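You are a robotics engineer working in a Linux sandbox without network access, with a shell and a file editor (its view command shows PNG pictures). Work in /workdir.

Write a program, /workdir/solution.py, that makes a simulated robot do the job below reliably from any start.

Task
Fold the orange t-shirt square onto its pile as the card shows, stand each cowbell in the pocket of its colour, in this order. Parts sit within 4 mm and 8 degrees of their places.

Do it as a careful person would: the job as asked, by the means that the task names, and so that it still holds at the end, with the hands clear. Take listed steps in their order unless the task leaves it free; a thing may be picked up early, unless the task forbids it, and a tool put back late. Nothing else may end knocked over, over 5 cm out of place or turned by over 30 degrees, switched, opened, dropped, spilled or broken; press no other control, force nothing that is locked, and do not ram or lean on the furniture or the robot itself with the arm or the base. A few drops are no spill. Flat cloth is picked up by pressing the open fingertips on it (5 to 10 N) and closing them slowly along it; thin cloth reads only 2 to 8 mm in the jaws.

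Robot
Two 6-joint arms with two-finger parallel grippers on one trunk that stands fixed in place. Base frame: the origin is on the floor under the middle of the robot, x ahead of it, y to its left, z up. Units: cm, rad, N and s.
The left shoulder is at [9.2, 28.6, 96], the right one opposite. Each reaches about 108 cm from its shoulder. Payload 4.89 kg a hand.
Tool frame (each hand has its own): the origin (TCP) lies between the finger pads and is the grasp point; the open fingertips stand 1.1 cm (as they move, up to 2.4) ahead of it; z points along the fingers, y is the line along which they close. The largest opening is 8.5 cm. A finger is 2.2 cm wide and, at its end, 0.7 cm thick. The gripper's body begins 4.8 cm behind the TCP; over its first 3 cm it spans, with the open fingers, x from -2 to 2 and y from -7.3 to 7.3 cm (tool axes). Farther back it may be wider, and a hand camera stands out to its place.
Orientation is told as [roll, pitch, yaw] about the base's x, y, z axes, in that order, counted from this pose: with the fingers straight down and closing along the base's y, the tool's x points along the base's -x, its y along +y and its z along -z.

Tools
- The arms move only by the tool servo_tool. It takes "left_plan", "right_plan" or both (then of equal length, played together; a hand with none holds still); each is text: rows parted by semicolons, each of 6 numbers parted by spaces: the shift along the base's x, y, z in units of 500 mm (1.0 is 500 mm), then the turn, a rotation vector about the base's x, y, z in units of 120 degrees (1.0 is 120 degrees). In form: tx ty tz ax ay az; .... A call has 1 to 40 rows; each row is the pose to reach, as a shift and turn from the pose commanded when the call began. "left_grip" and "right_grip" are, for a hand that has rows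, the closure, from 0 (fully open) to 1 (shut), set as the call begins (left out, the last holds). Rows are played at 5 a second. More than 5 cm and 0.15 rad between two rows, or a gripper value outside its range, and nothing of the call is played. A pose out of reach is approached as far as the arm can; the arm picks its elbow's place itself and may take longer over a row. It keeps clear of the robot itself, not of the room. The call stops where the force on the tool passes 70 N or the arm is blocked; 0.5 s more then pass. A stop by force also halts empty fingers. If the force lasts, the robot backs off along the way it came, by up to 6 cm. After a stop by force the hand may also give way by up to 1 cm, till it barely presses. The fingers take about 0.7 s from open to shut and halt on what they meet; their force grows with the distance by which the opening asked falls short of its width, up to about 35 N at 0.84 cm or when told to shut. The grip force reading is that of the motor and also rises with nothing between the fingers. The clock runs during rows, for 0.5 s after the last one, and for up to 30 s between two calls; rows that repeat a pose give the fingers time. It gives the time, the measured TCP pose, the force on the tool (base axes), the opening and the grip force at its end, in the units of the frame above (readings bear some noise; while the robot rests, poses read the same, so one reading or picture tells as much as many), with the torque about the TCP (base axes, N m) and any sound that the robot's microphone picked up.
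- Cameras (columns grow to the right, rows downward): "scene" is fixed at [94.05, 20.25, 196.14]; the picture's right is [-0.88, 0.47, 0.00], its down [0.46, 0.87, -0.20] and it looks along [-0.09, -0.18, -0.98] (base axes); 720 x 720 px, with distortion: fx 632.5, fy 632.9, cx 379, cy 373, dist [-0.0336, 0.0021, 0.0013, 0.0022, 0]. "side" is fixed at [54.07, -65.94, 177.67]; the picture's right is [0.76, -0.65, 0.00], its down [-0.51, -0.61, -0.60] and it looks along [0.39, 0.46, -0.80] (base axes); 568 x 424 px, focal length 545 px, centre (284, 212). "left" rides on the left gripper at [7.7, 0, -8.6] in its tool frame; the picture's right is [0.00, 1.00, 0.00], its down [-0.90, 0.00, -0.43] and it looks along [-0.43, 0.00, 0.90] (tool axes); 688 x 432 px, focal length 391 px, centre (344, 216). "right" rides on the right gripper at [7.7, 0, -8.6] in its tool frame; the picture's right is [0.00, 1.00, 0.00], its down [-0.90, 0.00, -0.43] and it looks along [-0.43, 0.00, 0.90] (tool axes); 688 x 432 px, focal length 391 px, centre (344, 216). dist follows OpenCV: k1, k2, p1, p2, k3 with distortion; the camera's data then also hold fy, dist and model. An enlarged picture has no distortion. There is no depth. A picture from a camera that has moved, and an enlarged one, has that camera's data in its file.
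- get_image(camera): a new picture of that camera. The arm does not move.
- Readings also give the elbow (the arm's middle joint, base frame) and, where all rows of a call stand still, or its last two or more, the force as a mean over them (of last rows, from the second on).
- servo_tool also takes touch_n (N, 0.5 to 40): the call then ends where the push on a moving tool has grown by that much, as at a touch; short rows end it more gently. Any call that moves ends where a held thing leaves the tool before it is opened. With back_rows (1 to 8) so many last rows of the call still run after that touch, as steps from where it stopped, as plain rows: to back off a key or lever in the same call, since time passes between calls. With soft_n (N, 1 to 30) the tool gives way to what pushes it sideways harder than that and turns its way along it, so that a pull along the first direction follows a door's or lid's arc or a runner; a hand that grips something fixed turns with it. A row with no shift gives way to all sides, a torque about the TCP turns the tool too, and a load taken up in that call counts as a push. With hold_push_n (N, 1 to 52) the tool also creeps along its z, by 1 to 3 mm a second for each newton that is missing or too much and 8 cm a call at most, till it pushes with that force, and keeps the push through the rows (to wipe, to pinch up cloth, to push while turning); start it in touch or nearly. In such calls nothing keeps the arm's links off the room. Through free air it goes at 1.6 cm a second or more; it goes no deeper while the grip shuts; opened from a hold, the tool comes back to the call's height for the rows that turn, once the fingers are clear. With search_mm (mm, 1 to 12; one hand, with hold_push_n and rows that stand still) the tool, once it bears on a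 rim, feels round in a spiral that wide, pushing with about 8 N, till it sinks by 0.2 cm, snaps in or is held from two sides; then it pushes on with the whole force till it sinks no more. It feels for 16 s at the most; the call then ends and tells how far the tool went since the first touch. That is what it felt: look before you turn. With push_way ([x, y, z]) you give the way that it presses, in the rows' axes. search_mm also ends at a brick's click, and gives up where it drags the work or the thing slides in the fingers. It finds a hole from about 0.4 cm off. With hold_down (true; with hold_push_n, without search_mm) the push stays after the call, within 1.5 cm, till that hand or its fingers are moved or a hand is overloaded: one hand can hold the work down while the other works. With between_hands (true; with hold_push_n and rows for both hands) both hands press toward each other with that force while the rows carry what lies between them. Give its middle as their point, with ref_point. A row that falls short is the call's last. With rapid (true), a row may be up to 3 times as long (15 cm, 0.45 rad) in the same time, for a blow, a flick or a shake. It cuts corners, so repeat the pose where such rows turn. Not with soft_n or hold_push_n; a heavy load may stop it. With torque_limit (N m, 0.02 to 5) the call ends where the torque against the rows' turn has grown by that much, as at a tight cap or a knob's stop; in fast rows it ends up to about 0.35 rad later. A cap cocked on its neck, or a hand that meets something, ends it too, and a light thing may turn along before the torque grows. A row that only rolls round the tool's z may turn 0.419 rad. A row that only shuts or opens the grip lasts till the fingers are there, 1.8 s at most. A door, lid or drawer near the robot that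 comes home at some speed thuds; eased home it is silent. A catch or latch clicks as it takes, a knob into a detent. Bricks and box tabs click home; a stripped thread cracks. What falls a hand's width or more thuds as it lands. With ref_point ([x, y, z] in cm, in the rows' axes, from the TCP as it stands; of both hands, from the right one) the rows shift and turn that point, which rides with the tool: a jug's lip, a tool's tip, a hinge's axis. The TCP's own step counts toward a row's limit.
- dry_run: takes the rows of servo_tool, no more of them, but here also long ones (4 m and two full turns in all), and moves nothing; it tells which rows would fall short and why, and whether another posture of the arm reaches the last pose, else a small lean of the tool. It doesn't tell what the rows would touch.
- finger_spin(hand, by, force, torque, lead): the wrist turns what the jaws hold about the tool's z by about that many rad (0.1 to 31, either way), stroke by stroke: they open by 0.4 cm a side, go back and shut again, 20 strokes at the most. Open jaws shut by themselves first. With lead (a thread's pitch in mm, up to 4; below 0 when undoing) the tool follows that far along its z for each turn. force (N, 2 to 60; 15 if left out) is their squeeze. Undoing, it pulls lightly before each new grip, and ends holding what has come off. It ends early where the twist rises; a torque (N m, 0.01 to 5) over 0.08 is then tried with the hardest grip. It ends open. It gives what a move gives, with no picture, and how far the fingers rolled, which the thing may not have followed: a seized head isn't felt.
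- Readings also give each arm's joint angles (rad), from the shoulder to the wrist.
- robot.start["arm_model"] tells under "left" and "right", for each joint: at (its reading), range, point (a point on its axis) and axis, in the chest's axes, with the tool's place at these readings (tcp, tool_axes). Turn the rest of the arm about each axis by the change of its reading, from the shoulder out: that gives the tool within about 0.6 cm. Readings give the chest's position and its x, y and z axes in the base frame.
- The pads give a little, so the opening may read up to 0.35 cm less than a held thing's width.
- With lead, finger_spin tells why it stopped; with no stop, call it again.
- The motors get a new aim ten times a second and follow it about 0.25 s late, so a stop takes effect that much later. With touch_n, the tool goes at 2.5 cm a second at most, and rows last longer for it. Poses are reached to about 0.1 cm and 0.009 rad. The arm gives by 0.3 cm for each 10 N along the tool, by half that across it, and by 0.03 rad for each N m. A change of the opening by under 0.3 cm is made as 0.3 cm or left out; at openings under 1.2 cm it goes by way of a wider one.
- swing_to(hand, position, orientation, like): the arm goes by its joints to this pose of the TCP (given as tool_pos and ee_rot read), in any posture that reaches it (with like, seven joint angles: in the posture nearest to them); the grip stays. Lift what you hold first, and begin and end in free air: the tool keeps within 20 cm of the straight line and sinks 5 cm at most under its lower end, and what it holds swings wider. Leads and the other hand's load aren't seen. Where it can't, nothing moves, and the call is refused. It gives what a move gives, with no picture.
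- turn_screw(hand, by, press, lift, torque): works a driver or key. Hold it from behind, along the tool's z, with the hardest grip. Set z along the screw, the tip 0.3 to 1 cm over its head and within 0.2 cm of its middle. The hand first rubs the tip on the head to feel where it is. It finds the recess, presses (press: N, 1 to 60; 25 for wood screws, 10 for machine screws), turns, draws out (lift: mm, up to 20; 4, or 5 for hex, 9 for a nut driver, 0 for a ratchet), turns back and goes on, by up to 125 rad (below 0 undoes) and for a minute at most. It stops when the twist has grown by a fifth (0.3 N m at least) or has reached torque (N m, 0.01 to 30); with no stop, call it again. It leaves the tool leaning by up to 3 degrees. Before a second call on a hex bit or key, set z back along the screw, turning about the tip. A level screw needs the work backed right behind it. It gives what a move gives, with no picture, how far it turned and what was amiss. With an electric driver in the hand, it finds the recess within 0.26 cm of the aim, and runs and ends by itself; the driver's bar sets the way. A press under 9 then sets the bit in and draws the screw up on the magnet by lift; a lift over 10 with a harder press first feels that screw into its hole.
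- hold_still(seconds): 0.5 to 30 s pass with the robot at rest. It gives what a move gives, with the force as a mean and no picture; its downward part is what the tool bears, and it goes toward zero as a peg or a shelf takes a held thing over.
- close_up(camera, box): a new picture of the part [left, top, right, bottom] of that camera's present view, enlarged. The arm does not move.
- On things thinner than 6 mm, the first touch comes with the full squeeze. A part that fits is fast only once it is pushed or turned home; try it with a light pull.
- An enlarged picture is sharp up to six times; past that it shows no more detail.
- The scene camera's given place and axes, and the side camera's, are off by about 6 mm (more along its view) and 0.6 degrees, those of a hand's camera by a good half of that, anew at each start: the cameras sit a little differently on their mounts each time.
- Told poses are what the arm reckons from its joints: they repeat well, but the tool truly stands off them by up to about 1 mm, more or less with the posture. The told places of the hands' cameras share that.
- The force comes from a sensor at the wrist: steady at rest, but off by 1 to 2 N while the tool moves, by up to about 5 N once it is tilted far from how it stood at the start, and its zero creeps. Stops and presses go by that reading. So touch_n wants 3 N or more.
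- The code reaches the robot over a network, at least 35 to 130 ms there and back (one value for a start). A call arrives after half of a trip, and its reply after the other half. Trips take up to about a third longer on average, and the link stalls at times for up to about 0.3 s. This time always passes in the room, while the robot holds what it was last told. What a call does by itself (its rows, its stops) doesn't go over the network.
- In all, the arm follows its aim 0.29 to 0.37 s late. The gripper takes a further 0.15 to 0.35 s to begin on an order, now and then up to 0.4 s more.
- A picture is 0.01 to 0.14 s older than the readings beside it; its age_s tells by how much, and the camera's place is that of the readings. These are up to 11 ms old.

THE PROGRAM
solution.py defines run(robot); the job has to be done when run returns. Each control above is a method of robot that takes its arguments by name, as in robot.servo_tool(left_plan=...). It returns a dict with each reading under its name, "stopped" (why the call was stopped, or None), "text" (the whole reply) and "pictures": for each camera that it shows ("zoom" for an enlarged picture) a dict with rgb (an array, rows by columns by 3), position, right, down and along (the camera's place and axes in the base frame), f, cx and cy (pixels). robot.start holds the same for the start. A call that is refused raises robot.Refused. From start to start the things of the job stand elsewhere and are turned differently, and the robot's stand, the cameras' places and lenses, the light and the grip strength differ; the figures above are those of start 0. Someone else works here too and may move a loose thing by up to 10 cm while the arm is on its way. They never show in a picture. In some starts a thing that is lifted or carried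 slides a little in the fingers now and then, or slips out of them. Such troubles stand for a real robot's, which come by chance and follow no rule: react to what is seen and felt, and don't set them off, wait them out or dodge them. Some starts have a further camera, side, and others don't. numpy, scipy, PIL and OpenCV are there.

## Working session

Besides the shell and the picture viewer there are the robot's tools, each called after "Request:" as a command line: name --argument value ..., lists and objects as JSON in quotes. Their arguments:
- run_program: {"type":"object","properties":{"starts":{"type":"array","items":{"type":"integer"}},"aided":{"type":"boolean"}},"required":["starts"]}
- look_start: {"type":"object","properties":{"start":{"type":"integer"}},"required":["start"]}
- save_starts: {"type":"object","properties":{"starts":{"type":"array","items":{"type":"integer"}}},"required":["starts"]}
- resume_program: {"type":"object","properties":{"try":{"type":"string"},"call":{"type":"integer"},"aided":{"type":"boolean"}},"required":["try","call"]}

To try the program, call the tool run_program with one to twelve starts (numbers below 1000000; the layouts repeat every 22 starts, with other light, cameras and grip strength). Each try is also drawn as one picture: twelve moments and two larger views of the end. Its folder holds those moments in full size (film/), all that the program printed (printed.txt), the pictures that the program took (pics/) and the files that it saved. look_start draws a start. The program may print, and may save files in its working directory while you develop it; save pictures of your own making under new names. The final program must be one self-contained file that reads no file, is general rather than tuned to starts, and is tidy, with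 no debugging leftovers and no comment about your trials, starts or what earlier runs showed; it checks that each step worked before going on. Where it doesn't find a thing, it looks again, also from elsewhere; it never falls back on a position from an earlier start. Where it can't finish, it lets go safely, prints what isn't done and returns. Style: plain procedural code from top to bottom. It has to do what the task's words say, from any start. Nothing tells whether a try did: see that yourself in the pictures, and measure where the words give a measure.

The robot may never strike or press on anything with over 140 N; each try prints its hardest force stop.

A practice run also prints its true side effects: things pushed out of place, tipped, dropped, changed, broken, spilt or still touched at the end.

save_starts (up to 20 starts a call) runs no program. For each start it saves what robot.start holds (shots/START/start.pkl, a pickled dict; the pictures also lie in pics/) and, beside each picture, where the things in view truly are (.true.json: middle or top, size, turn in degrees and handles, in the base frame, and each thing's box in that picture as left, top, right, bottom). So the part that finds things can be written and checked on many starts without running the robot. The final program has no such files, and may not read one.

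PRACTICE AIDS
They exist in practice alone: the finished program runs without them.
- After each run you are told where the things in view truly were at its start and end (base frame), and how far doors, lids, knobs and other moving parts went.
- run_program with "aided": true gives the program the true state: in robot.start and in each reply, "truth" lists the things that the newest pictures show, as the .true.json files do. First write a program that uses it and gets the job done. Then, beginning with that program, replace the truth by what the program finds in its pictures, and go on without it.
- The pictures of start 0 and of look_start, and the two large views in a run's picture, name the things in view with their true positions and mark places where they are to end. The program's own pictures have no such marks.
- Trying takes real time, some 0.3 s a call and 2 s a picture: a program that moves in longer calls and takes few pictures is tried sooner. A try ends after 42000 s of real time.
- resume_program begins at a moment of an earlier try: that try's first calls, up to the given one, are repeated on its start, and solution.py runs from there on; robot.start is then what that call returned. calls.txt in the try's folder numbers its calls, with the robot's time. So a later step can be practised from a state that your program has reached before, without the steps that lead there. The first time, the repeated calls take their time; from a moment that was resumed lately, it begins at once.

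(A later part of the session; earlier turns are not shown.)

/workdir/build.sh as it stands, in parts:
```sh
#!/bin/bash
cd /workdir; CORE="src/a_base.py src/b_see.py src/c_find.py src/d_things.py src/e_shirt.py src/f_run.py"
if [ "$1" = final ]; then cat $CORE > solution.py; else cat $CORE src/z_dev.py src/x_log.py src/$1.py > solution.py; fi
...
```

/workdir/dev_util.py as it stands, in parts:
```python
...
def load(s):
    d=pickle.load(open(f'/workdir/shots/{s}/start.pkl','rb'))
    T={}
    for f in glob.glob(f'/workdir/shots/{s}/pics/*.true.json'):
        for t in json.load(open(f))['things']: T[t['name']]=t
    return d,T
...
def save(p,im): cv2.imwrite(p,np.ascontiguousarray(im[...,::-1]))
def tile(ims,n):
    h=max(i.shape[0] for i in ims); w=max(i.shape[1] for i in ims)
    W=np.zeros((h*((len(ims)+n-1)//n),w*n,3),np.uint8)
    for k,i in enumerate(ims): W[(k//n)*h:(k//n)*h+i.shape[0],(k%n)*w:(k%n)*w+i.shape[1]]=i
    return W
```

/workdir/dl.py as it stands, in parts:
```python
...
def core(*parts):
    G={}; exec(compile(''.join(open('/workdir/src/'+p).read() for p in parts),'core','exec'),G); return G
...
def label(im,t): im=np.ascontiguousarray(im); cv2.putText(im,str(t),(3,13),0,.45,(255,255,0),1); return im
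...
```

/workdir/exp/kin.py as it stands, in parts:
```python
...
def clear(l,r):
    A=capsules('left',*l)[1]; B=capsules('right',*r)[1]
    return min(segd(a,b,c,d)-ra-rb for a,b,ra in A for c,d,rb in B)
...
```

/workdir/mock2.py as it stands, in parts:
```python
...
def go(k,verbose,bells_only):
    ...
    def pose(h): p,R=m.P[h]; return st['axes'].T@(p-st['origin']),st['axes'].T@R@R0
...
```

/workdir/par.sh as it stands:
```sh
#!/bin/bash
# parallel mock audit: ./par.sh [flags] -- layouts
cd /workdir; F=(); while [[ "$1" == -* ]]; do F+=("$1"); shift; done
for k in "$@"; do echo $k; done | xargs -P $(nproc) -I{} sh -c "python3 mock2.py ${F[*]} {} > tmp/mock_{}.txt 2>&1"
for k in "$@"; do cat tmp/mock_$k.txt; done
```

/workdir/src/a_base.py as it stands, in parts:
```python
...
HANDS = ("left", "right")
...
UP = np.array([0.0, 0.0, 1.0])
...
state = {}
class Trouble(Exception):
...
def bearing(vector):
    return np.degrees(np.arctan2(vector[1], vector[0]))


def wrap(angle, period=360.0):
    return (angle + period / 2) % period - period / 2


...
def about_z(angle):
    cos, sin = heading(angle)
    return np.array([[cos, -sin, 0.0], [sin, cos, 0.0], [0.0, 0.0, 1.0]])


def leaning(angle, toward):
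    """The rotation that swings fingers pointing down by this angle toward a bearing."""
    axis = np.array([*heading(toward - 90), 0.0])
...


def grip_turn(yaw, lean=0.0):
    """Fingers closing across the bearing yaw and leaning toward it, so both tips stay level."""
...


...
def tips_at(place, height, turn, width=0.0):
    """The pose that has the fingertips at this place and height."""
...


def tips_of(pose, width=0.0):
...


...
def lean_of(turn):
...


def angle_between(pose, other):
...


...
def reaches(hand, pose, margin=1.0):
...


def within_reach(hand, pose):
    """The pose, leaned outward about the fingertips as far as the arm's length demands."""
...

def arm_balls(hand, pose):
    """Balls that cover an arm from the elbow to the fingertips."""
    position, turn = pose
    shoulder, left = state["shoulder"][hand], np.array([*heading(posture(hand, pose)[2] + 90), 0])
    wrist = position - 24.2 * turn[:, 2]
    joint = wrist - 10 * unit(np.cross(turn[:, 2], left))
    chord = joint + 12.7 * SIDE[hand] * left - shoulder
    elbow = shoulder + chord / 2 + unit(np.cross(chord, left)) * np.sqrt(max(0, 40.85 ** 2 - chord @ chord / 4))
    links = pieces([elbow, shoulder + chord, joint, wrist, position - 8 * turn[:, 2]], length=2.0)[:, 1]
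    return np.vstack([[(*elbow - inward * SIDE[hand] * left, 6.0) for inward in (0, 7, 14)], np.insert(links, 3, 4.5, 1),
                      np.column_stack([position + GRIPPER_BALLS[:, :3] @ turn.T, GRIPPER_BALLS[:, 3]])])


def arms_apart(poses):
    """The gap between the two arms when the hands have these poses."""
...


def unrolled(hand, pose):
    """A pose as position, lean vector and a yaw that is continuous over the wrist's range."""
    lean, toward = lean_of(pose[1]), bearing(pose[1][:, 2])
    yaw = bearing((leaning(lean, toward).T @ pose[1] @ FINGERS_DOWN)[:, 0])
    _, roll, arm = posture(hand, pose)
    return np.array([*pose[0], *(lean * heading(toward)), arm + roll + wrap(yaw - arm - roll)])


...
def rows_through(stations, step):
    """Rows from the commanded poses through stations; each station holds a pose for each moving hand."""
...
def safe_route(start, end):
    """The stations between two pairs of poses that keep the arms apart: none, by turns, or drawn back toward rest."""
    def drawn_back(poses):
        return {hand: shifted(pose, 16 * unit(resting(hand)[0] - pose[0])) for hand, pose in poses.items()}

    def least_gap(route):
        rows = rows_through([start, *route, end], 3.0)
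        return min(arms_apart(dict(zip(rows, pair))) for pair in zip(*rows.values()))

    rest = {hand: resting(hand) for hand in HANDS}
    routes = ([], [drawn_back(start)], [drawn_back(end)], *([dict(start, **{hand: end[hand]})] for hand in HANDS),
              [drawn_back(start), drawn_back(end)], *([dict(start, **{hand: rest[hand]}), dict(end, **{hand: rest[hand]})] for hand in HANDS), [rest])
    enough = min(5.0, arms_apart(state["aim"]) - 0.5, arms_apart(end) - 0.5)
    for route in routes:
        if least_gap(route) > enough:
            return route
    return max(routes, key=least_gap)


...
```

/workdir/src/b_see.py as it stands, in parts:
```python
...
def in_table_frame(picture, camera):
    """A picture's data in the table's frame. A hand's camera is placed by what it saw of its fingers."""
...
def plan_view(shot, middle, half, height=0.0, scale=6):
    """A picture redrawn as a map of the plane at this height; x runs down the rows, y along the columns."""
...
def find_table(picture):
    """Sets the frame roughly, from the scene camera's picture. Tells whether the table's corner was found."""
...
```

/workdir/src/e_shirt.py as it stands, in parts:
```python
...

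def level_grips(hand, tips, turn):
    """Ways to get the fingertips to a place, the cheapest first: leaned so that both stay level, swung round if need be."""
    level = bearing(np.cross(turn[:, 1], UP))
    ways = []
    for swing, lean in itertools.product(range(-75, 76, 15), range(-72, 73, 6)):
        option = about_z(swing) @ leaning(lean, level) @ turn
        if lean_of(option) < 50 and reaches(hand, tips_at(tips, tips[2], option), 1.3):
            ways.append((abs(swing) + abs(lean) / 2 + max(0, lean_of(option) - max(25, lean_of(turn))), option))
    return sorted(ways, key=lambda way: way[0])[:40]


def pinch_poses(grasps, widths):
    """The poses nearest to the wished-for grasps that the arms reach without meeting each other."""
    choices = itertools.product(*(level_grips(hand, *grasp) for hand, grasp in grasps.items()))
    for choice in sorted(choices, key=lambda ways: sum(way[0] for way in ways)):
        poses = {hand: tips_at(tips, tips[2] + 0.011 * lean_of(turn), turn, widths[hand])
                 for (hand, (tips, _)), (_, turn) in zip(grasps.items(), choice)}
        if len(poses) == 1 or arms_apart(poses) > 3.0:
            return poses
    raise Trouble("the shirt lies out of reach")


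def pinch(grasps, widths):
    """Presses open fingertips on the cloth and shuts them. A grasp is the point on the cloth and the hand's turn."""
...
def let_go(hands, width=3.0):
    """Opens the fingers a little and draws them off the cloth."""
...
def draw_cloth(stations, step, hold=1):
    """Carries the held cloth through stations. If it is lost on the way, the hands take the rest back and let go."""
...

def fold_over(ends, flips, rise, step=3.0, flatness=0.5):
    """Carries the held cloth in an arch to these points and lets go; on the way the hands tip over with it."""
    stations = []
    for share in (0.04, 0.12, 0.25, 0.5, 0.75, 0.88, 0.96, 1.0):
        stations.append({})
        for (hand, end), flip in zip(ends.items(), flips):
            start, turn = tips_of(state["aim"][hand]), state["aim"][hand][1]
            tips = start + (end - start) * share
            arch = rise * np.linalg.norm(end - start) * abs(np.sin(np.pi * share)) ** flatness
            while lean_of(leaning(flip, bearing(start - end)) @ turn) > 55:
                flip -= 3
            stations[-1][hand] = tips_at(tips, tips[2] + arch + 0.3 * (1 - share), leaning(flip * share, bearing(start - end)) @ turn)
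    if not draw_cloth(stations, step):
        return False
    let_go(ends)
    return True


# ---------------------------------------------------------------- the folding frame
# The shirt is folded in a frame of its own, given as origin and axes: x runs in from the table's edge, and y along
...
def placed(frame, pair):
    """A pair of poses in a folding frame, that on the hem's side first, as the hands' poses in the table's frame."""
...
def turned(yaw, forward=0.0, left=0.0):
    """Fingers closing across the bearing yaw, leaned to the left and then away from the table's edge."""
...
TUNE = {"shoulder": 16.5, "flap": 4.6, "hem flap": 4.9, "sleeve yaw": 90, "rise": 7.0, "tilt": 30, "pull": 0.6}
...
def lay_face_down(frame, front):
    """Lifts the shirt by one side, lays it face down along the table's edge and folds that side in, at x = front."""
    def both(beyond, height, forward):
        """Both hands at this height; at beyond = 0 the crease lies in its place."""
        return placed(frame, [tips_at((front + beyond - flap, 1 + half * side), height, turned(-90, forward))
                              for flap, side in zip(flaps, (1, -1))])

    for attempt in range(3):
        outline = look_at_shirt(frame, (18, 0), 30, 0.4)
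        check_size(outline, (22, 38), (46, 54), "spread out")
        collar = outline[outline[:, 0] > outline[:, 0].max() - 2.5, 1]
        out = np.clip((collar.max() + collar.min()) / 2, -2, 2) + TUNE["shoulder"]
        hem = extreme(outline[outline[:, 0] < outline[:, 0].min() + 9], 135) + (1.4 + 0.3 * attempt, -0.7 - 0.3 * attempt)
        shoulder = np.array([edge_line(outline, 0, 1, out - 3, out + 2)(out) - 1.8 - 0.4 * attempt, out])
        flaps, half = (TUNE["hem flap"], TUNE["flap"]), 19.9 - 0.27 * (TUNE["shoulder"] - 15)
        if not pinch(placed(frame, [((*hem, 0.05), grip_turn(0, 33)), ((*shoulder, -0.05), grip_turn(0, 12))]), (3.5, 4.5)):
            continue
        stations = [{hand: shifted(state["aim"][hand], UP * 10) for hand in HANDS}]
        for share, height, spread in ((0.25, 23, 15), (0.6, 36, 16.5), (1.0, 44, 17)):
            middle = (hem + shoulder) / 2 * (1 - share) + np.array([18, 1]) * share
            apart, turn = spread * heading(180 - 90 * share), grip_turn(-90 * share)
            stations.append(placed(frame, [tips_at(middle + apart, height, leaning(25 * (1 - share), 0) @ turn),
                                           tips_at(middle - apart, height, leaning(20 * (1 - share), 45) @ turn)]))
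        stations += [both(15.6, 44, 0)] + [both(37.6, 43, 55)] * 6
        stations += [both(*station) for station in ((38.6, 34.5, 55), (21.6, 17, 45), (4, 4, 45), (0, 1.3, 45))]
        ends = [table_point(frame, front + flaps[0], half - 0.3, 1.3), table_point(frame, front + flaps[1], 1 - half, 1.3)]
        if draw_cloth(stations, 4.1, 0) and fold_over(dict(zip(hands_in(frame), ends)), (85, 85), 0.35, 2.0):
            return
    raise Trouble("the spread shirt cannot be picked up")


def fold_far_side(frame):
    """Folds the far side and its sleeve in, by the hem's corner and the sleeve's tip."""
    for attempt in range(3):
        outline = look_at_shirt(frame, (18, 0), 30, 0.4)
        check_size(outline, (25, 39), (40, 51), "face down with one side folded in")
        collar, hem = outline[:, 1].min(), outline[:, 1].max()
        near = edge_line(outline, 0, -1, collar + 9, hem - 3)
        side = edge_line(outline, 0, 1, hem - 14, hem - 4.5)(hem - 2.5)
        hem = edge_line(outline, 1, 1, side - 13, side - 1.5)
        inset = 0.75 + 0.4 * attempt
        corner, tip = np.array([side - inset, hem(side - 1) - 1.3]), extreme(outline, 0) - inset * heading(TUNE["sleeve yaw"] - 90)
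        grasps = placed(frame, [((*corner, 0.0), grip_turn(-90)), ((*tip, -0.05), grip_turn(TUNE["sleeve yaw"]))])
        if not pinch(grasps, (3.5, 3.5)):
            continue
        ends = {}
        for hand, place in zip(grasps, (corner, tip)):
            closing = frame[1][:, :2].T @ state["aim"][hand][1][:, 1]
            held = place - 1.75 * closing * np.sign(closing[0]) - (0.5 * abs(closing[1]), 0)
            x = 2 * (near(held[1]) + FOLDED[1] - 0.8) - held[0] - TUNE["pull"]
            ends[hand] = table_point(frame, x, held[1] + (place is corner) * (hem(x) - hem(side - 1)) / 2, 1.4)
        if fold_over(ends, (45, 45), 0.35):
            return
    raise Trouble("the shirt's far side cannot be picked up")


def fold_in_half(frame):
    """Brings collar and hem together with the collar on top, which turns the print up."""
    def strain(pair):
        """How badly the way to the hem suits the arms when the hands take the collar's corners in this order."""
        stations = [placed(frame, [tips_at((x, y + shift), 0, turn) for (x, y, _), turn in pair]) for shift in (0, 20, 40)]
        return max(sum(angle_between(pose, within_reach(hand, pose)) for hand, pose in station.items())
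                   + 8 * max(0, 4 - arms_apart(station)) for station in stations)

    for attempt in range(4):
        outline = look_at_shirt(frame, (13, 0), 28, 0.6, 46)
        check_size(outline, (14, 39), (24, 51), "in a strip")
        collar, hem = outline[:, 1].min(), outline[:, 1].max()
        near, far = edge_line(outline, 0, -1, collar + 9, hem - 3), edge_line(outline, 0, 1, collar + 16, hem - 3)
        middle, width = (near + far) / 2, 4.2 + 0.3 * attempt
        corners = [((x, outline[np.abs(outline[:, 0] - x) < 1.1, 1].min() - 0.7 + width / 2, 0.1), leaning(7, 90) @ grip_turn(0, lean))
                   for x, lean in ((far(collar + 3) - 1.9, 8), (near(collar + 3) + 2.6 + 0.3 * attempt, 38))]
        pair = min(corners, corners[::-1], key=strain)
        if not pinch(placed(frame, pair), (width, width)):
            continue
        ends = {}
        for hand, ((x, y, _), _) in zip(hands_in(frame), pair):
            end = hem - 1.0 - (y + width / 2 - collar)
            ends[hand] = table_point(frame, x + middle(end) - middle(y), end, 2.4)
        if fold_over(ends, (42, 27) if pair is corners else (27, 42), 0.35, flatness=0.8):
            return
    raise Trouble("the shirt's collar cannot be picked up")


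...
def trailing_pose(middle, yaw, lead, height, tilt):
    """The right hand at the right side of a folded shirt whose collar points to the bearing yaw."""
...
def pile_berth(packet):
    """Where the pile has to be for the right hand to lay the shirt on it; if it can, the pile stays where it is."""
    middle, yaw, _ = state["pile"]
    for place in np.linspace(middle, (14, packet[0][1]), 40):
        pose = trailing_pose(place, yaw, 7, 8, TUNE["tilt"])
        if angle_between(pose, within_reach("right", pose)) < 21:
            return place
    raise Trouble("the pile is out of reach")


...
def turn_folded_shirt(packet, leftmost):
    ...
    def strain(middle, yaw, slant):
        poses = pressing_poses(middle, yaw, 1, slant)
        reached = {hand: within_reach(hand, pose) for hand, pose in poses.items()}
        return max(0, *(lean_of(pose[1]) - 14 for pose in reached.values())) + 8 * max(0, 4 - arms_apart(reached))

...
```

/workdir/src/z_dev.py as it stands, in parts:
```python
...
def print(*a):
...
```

```bash
cd /workdir && python3 - <<'E'
p='src/e_shirt.py'; s=open(p).read()
a=s.index('def level_grips'); b=s.index('def pinch_poses')
s=s[:a]+'''def level_grips(hand, tips, turn):
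    """Ways to get the fingertips to a place, the cheapest first: leaned so that both stay about level, swung round if need be."""
    level, outward = bearing(np.cross(turn[:, 1], UP)), bearing(tips - state["shoulder"][hand])
    ways = []
    for swing, lean, tilt in itertools.product(range(-75, 76, 15), range(-72, 73, 6), (0, 6)):
        option = leaning(tilt, outward) @ about_z(swing) @ leaning(lean, level) @ turn
        if lean_of(option) < 50 and reaches(hand, tips_at(tips, tips[2], option), 1.3):
            ways.append((abs(swing) + abs(lean) / 2 + 3 * tilt + max(0, lean_of(option) - max(25, lean_of(turn))), option))
    return sorted(ways, key=lambda way: way[0])[:40]


'''+s[b:]
a=s.index('def fold_over'); b=s.index('# ---------------------------------------------------------------- the folding frame')
s=s[:a]+'''def fold_over(ends, flips, step=3.0, flatness=0.5):
    """Carries the held cloth in an arch to these points and lets go. The hands tip over with it, as far as they have room."""
    def arch(hand, flip):
        start, turn = tips_of(state["aim"][hand]), state["aim"][hand][1]
        way = ends[hand] - start
        while flip > 0 and lean_of(leaning(flip, bearing(-way)) @ turn) > 48:
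            flip -= 3
        return [tips_at(start + way * share, start[2] + way[2] * share + 0.3 * (1 - share)
                        + 0.35 * np.linalg.norm(way) * abs(np.sin(np.pi * share)) ** flatness, leaning(flip * share, bearing(-way)) @ turn)
                for share in (0.04, 0.12, 0.25, 0.5, 0.75, 0.88, 0.96, 1.0)]

    options = [[dict(zip(ends, pair)) for pair in zip(*map(arch, ends, np.multiply(flips, shares)))]
               for shares in ((1, 1), (1, 0.5), (0.5, 1), (1, 0), (0, 1), (0, 0))]
    if not draw_cloth(max(options, key=lambda stations: min(4.0, least_gap(stations[3:]))), step):
        return False
    let_go(ends)
    return True


'''+s[b:]
s=s.replace('(85, 85), 0.35, 2.0)','(85, 85), 2.0)').replace('fold_over(ends, (45, 45), 0.35)','fold_over(ends, (45, 45))').replace('(42, 27) if pair is corners else (27, 42), 0.35, flatness=0.8','(42, 42), flatness=0.8')
s=s.replace('''    def both(beyond, height, forward):
        """Both hands at this height; at beyond = 0 the crease lies in its place."""
        return placed(frame, [tips_at((front + beyond - flap, 1 + half * side), height, turned(-90, forward))
                              for flap, side in zip(flaps, (1, -1))])
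''','''    def held(pair):
        """A hand whose wrist would roll too far on the way holds the cloth the other way round."""
        return {hand: (position, turn @ about_z(180 * (abs(wrap(bearing(-frame[1][:, 1]) - bearing(frame[0] - state["shoulder"][hand]))) > 135)))
                for hand, (position, turn) in placed(frame, pair).items()}

    def both(beyond, height, forward):
        """Both hands at this height; at beyond = 0 the crease lies in its place."""
        return held([tips_at((front + beyond - flap, 1 + half * side), height, turned(-90, forward)) for flap, side in zip(flaps, (1, -1))])
''')
s=s.replace('if not pinch(placed(frame, [((*hem, 0.05), grip_turn(0, 33)), ((*shoulder, -0.05), grip_turn(0, 12))]), (3.5, 4.5)):','if not pinch(held([((*hem, 0.05), grip_turn(0, 33)), ((*shoulder, -0.05), grip_turn(0, 12))]), (3.5, 4.5)):')
s=s.replace('''            stations.append(placed(frame, [tips_at(middle + apart, height, leaning(25 * (1 - share), 0) @ turn),
                                           tips_at(middle - apart, height, leaning(20 * (1 - share), 45) @ turn)]))''','''            stations.append(held([tips_at(middle + apart, height, leaning(25 * (1 - share), 0) @ turn),
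                                  tips_at(middle - apart, height, leaning(20 * (1 - share), 45) @ turn)]))''')
s=s.replace('''        return max(sum(angle_between(pose, within_reach(hand, pose)) for hand, pose in station.items())
                   + 8 * max(0, 4 - arms_apart(station)) for station in stations)''','''        return max(extra_lean(hand, station[hand]) for station in stations for hand in HANDS) + 8 * max(0, 4 - least_gap(stations))''')
s=s.replace('if angle_between(pose, within_reach("right", pose)) < 21:','if extra_lean("right", pose) < 21:')
s=s.replace('''        pose = trailing_pose(place, yaw, 7, 8, TUNE["tilt"])
        if extra_lean("right", pose) < 21:''','''        if extra_lean("right", trailing_pose(place, yaw, 7, 8, TUNE["tilt"])) < 21:''')
s=s.replace('''        reached = {hand: within_reach(hand, pose) for hand, pose in poses.items()}
        return max(0, *(lean_of(pose[1]) - 14 for pose in reached.values())) + 8 * max(0, 4 - arms_apart(reached))''','''        return max(extra_lean(hand, poses[hand]) for hand in HANDS) + 8 * max(0, 4 - least_gap([poses]))''')
open(p,'w').write(s)

p='src/a_base.py'; s=open(p).read()
s=s.replace('''def arm_balls(hand, pose):''','''def extra_lean(hand, pose):
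    return angle_between(pose, within_reach(hand, pose))


def arm_balls(hand, pose):''')
s=s.replace('''def unrolled(hand, pose):''','''def least_gap(stations):
    return min(arms_apart({hand: within_reach(hand, station[hand]) for hand in HANDS}) for station in stations)


def unrolled(hand, pose):''')
s=s.replace('''    def least_gap(route):
        rows = rows_through([start, *route, end], 3.0)
        return min(''','''    def gap(route):
        rows = rows_through([start, *route, end], 3.0)
        return min(''').replace('if least_gap(route) > enough','if gap(route) > enough').replace('max(routes, key=least_gap)','max(routes, key=gap)')
open(p,'w').write(s)
E
time ./par.sh 0 1 2 3 4 5 6 7 8 9 10 11 12 13 15 17 18 19 20 21 | cut -c1-330
```

```text
== 0 sim 354 s, 323 calls, cpu 11: line -59.5 m1 front 2.6 re go board Pl15/r15 Pl32/r12 Pl0/r0>9,0 Pl38/r10>7,0 start [16.0, -55.0] yaw -8 (pile 14, 45 cm) Pr0 board go si re gr bl 
== 1 sim 383 s, 345 calls, cpu 11: line -52.8 m1 front 2.6 re gr bl board Pl15/r15 Pl32/r12 Pl0/r0 Pl38/r10>7,0 start [24.0, -50.0] yaw -6 (pile -8, 42 cm) Pr0 board go si re gr bl 
== 2 sim 346 s, 321 calls, cpu 11: line -52.4 m1 front 2.6 go si board Pl15/r15 Pl32/r12 Pl0/r0>6,0 Pl38>44,0/r10 start [16.0, -49.0] yaw 0 (pile -1, 44 cm) Pr0 board go si re gr bl 
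== 3 sim 467 s, 411 calls, cpu 13: line -34.1 m-1 front 1.8 si re bl go board Pl15/r15>27,-30 Pr32/l12 Pr0/l0 Pr38/l10>7,0 PILE[-0.0, 26.0] start [17.0, -47.0] yaw -4 (pile -7, 25 cm) Pr0 PILE[0.0, -26.0] board go si re gr bl 
== 4 sim 353 s, 323 calls, cpu 11: line -53.5 m1 front 1.8 bl gr board Pl15/r15 Pl32/r12>24,15 Pl0>23,0/r0>29,-30 Pl38/r10>7,0 start [15.0, -53.0] yaw 18 (pile -2, 49 cm) Pr0 board go si re gr bl 
== 5 sim 297 s, 281 calls, cpu 6: line -58.3 m1 front 2.6 si re Pl15/r15 Pl32/r12 Pl0/r0 Pl10>7,0/r38 start [16.0, -71.0] yaw -15 (pile 9, 26 cm) Pr0 go si re gr bl 
== 6 sim 344 s, 321 calls, cpu 9: line -53.1 m1 front 2.6 bl re board Pl15/r15 Pl32/r12 Pl0/r0 Pl10>10,-15/r38 start [16.0, -66.0] yaw -2 (pile 10, 26 cm) Pr0 board go si re gr bl 
== 7 sim 346 s, 323 calls, cpu 10: line -54.1 m1 front 2.6 re bl board Pl15/r15 Pl32/r12 Pl0/r0 Pl38/r10>7,0 start [22.0, -53.0] yaw 0 (pile -10, 42 cm) Pr0 board go si re gr bl 
== 8 sim 353 s, 321 calls, cpu 11: line -46.3 m1 front 2.6 re go board Pl15/r15 Pl32/r12 Pl0/r0 Pl38/r10>7,0 start [26.0, -57.0] yaw 15 (pile -32, 31 cm) Pr0 board go si re gr bl 
== 9 sim 395 s, 367 calls, cpu 11: line -53.9 m1 front 1.8 gr bl re go board Pl15/r15 Pl32/r12>24,0 Pl0>12,0/r0>23,-30 Pl38/r10>7,0 start [15.0, -49.0] yaw 7 (pile 0, 51 cm) Pr0 board go si re gr bl 
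== 10 sim 388 s, 345 calls, cpu 13: line -47.3 m1 front 2.6 go si re board Pl15>21,0/r15 Pl32/r12 Pl0/r0 Pl38/r10>7,0 start [24.0, -46.0] yaw 10 (pile -24, 42 cm) Pr0 board go si re gr bl 
== 11 sim 359 s, 323 calls, cpu 11: line -53.9 m1 front 2.6 bl re board Pl15/r15 Pl32/r12 Pl0/r0 Pl38/r10>7,0 start [22.0, -55.0] yaw -4 (pile -9, 49 cm) Pr0 board go si re gr bl 
== 12 sim 334 s, 299 calls, cpu 9: line -49.0 m1 front 2.6 re board Pl15/r15 Pl32/r12 Pl0/r0 Pl38/r10>7,0 start [26.0, -46.0] yaw 13 (pile -22, 48 cm) Pr0 board go si re gr bl 
== 13 sim 463 s, 420 calls, cpu 13: line -41.7 m-1 front 1.8 bl gr go re board Pl15/r15>10,0 Pr32/l12 Pr0/l0 Pr38/l10>7,0 PILE[-4.0, 18.0] start [15.0, -45.0] yaw -9 (pile 20, 27 cm) Pr0 PILE[4.0, -18.0] board go si re gr bl 
      139 move_through:254<draw_cloth:1245<spread_shirt:1354<w:41 ['left trunk 32']
== 15 sim 323 s, 301 calls, cpu 7: line -54.4 m1 front 2.6 re board Pl15/r15 Pl32/r12 Pl0/r0 Pl38/r10>7,0 start [18.0, -61.0] yaw 0 (pile 0, 41 cm) Pr0 board go si re gr bl 
== 17 sim 474 s, 409 calls, cpu 13: line -33.9 m-1 front 1.8 gr si re go bl board Pl15>27,0/r15>17,0 Pr32/l12 Pr0>6,0/l0 Pr38/l10>7,0 PILE[-4.0, 31.0] start [17.0, -39.0] yaw -4 (pile 0, 25 cm) Pr0 PILE[4.0, -31.0] board go si re gr bl 
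== 18 sim 351 s, 323 calls, cpu 9: line -51.2 m1 front 2.6 re gr board Pl15/r15 Pl32/r12 Pl0/r0 Pl38>44,0/r10 start [18.0, -50.0] yaw 3 (pile 0, 43 cm) Pr0 board go si re gr bl 
== 19 sim 380 s, 341 calls, cpu 9: line -43.9 m1 front 1.8 bl re board Pl15/r15 Pl32/r12>24,0 Pl0>17,0/r0>23,-30 Pl38/r10>7,0 start [15.0, -41.0] yaw 7 (pile 0, 53 cm) Pr0 board go si re gr bl 
== 20 sim 355 s, 321 calls, cpu 7: line -51.0 m1 front 2.6 bl si board Pl15/r15 Pl32/r12 Pl0/r0>6,0 Pl38/r10>7,0 start [20.0, -50.0] yaw 15 (pile -6, 39 cm) Pr0 board go si re gr bl 
== 21 sim 365 s, 323 calls, cpu 7: line -51.4 m1 front 2.6 gr go board Pl15/r15 Pl32/r12 Pl0/r0 Pl38/r10>7,0 start [18.0, -50.0] yaw 0 (pile 0, 41 cm) Pr0 board go si re gr bl 
real	1m51.578s
user	3m29.366s
sys	0m3.447s
```

```bash
cd /workdir && python3 - <<'E'
from dl import *
from dev_util import load
G=core('a_base.py','b_see.py','c_find.py'); g=type('g',(),G); st=G['state']
cs=[]
for k in (3,17,13,14,36,16,38,8):
    d,T=load(k); st.clear(); st.update(reply=d,tint={},mount={}); g.find_table(d['pictures']['scene'])
    sh=g.in_table_frame(d['pictures']['scene'],'scene'); v=g.plan_view(sh,(25,-50),(55,85),0,3.5); im=v['rgb'].copy(); p0=v['places'][0,0]
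    P=lambda q:tuple(np.round((np.asarray(q)[1::-1]-p0[::-1])*3.5).astype(int).tolist())
    for h,c in(('left',(255,0,255)),('right',(0,255,255))):
        for r in(92,104): cv2.circle(im,P(st['shoulder'][h]),int(r*3.5),c,1)
    cs.append(label(im[::-1,::-1],k))
    print(k,{h:np.round(v[:2]).tolist() for h,v in st['shoulder'].items()},{n[:9]:np.round((st['axes'].T@(np.array(t['centre'])-st['origin']))[:2]).tolist() for n,t in T.items() if 'bell' not in n})
save('tmp/a.jpg',tile(cs,2))
E
```

```text
3 {'left': [1.0, 38.0], 'right': [-58.0, -22.0]} {'orange t-': [24.0, -61.0], 'prize boa': [23.0, -22.0]}
17 {'left': [-0.0, 38.0], 'right': [-60.0, -21.0]} {'orange t-': [13.0, -67.0], 'prize boa': [13.0, -15.0]}
13 {'left': [8.0, 31.0], 'right': [-52.0, -28.0]} {'orange t-': [24.0, -68.0], 'prize boa': [20.0, -17.0]}
14 {'left': [-19.0, -4.0], 'right': [-79.0, -63.0]} {'orange t-': [20.0, -66.0], 'prize boa': [15.0, -21.0]}
36 {'left': [-18.0, -5.0], 'right': [-78.0, -65.0]} {'orange t-': [21.0, -67.0], 'prize boa': [16.0, -22.0]}
16 {'left': [46.0, 68.0], 'right': [-13.0, 8.0]} {'orange t-': [14.0, -65.0], 'prize boa': [33.0, -23.0]}
38 {'left': [44.0, 69.0], 'right': [-15.0, 9.0]} {'orange t-': [13.0, -63.0], 'prize boa': [31.0, -21.0]}
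8 {'left': [-46.0, 4.0], 'right': [-46.0, -80.0]} {'orange t-': [13.0, -57.0], 'prize boa': [32.0, -33.0], 'folded or': [21.0, -88.0]}
```

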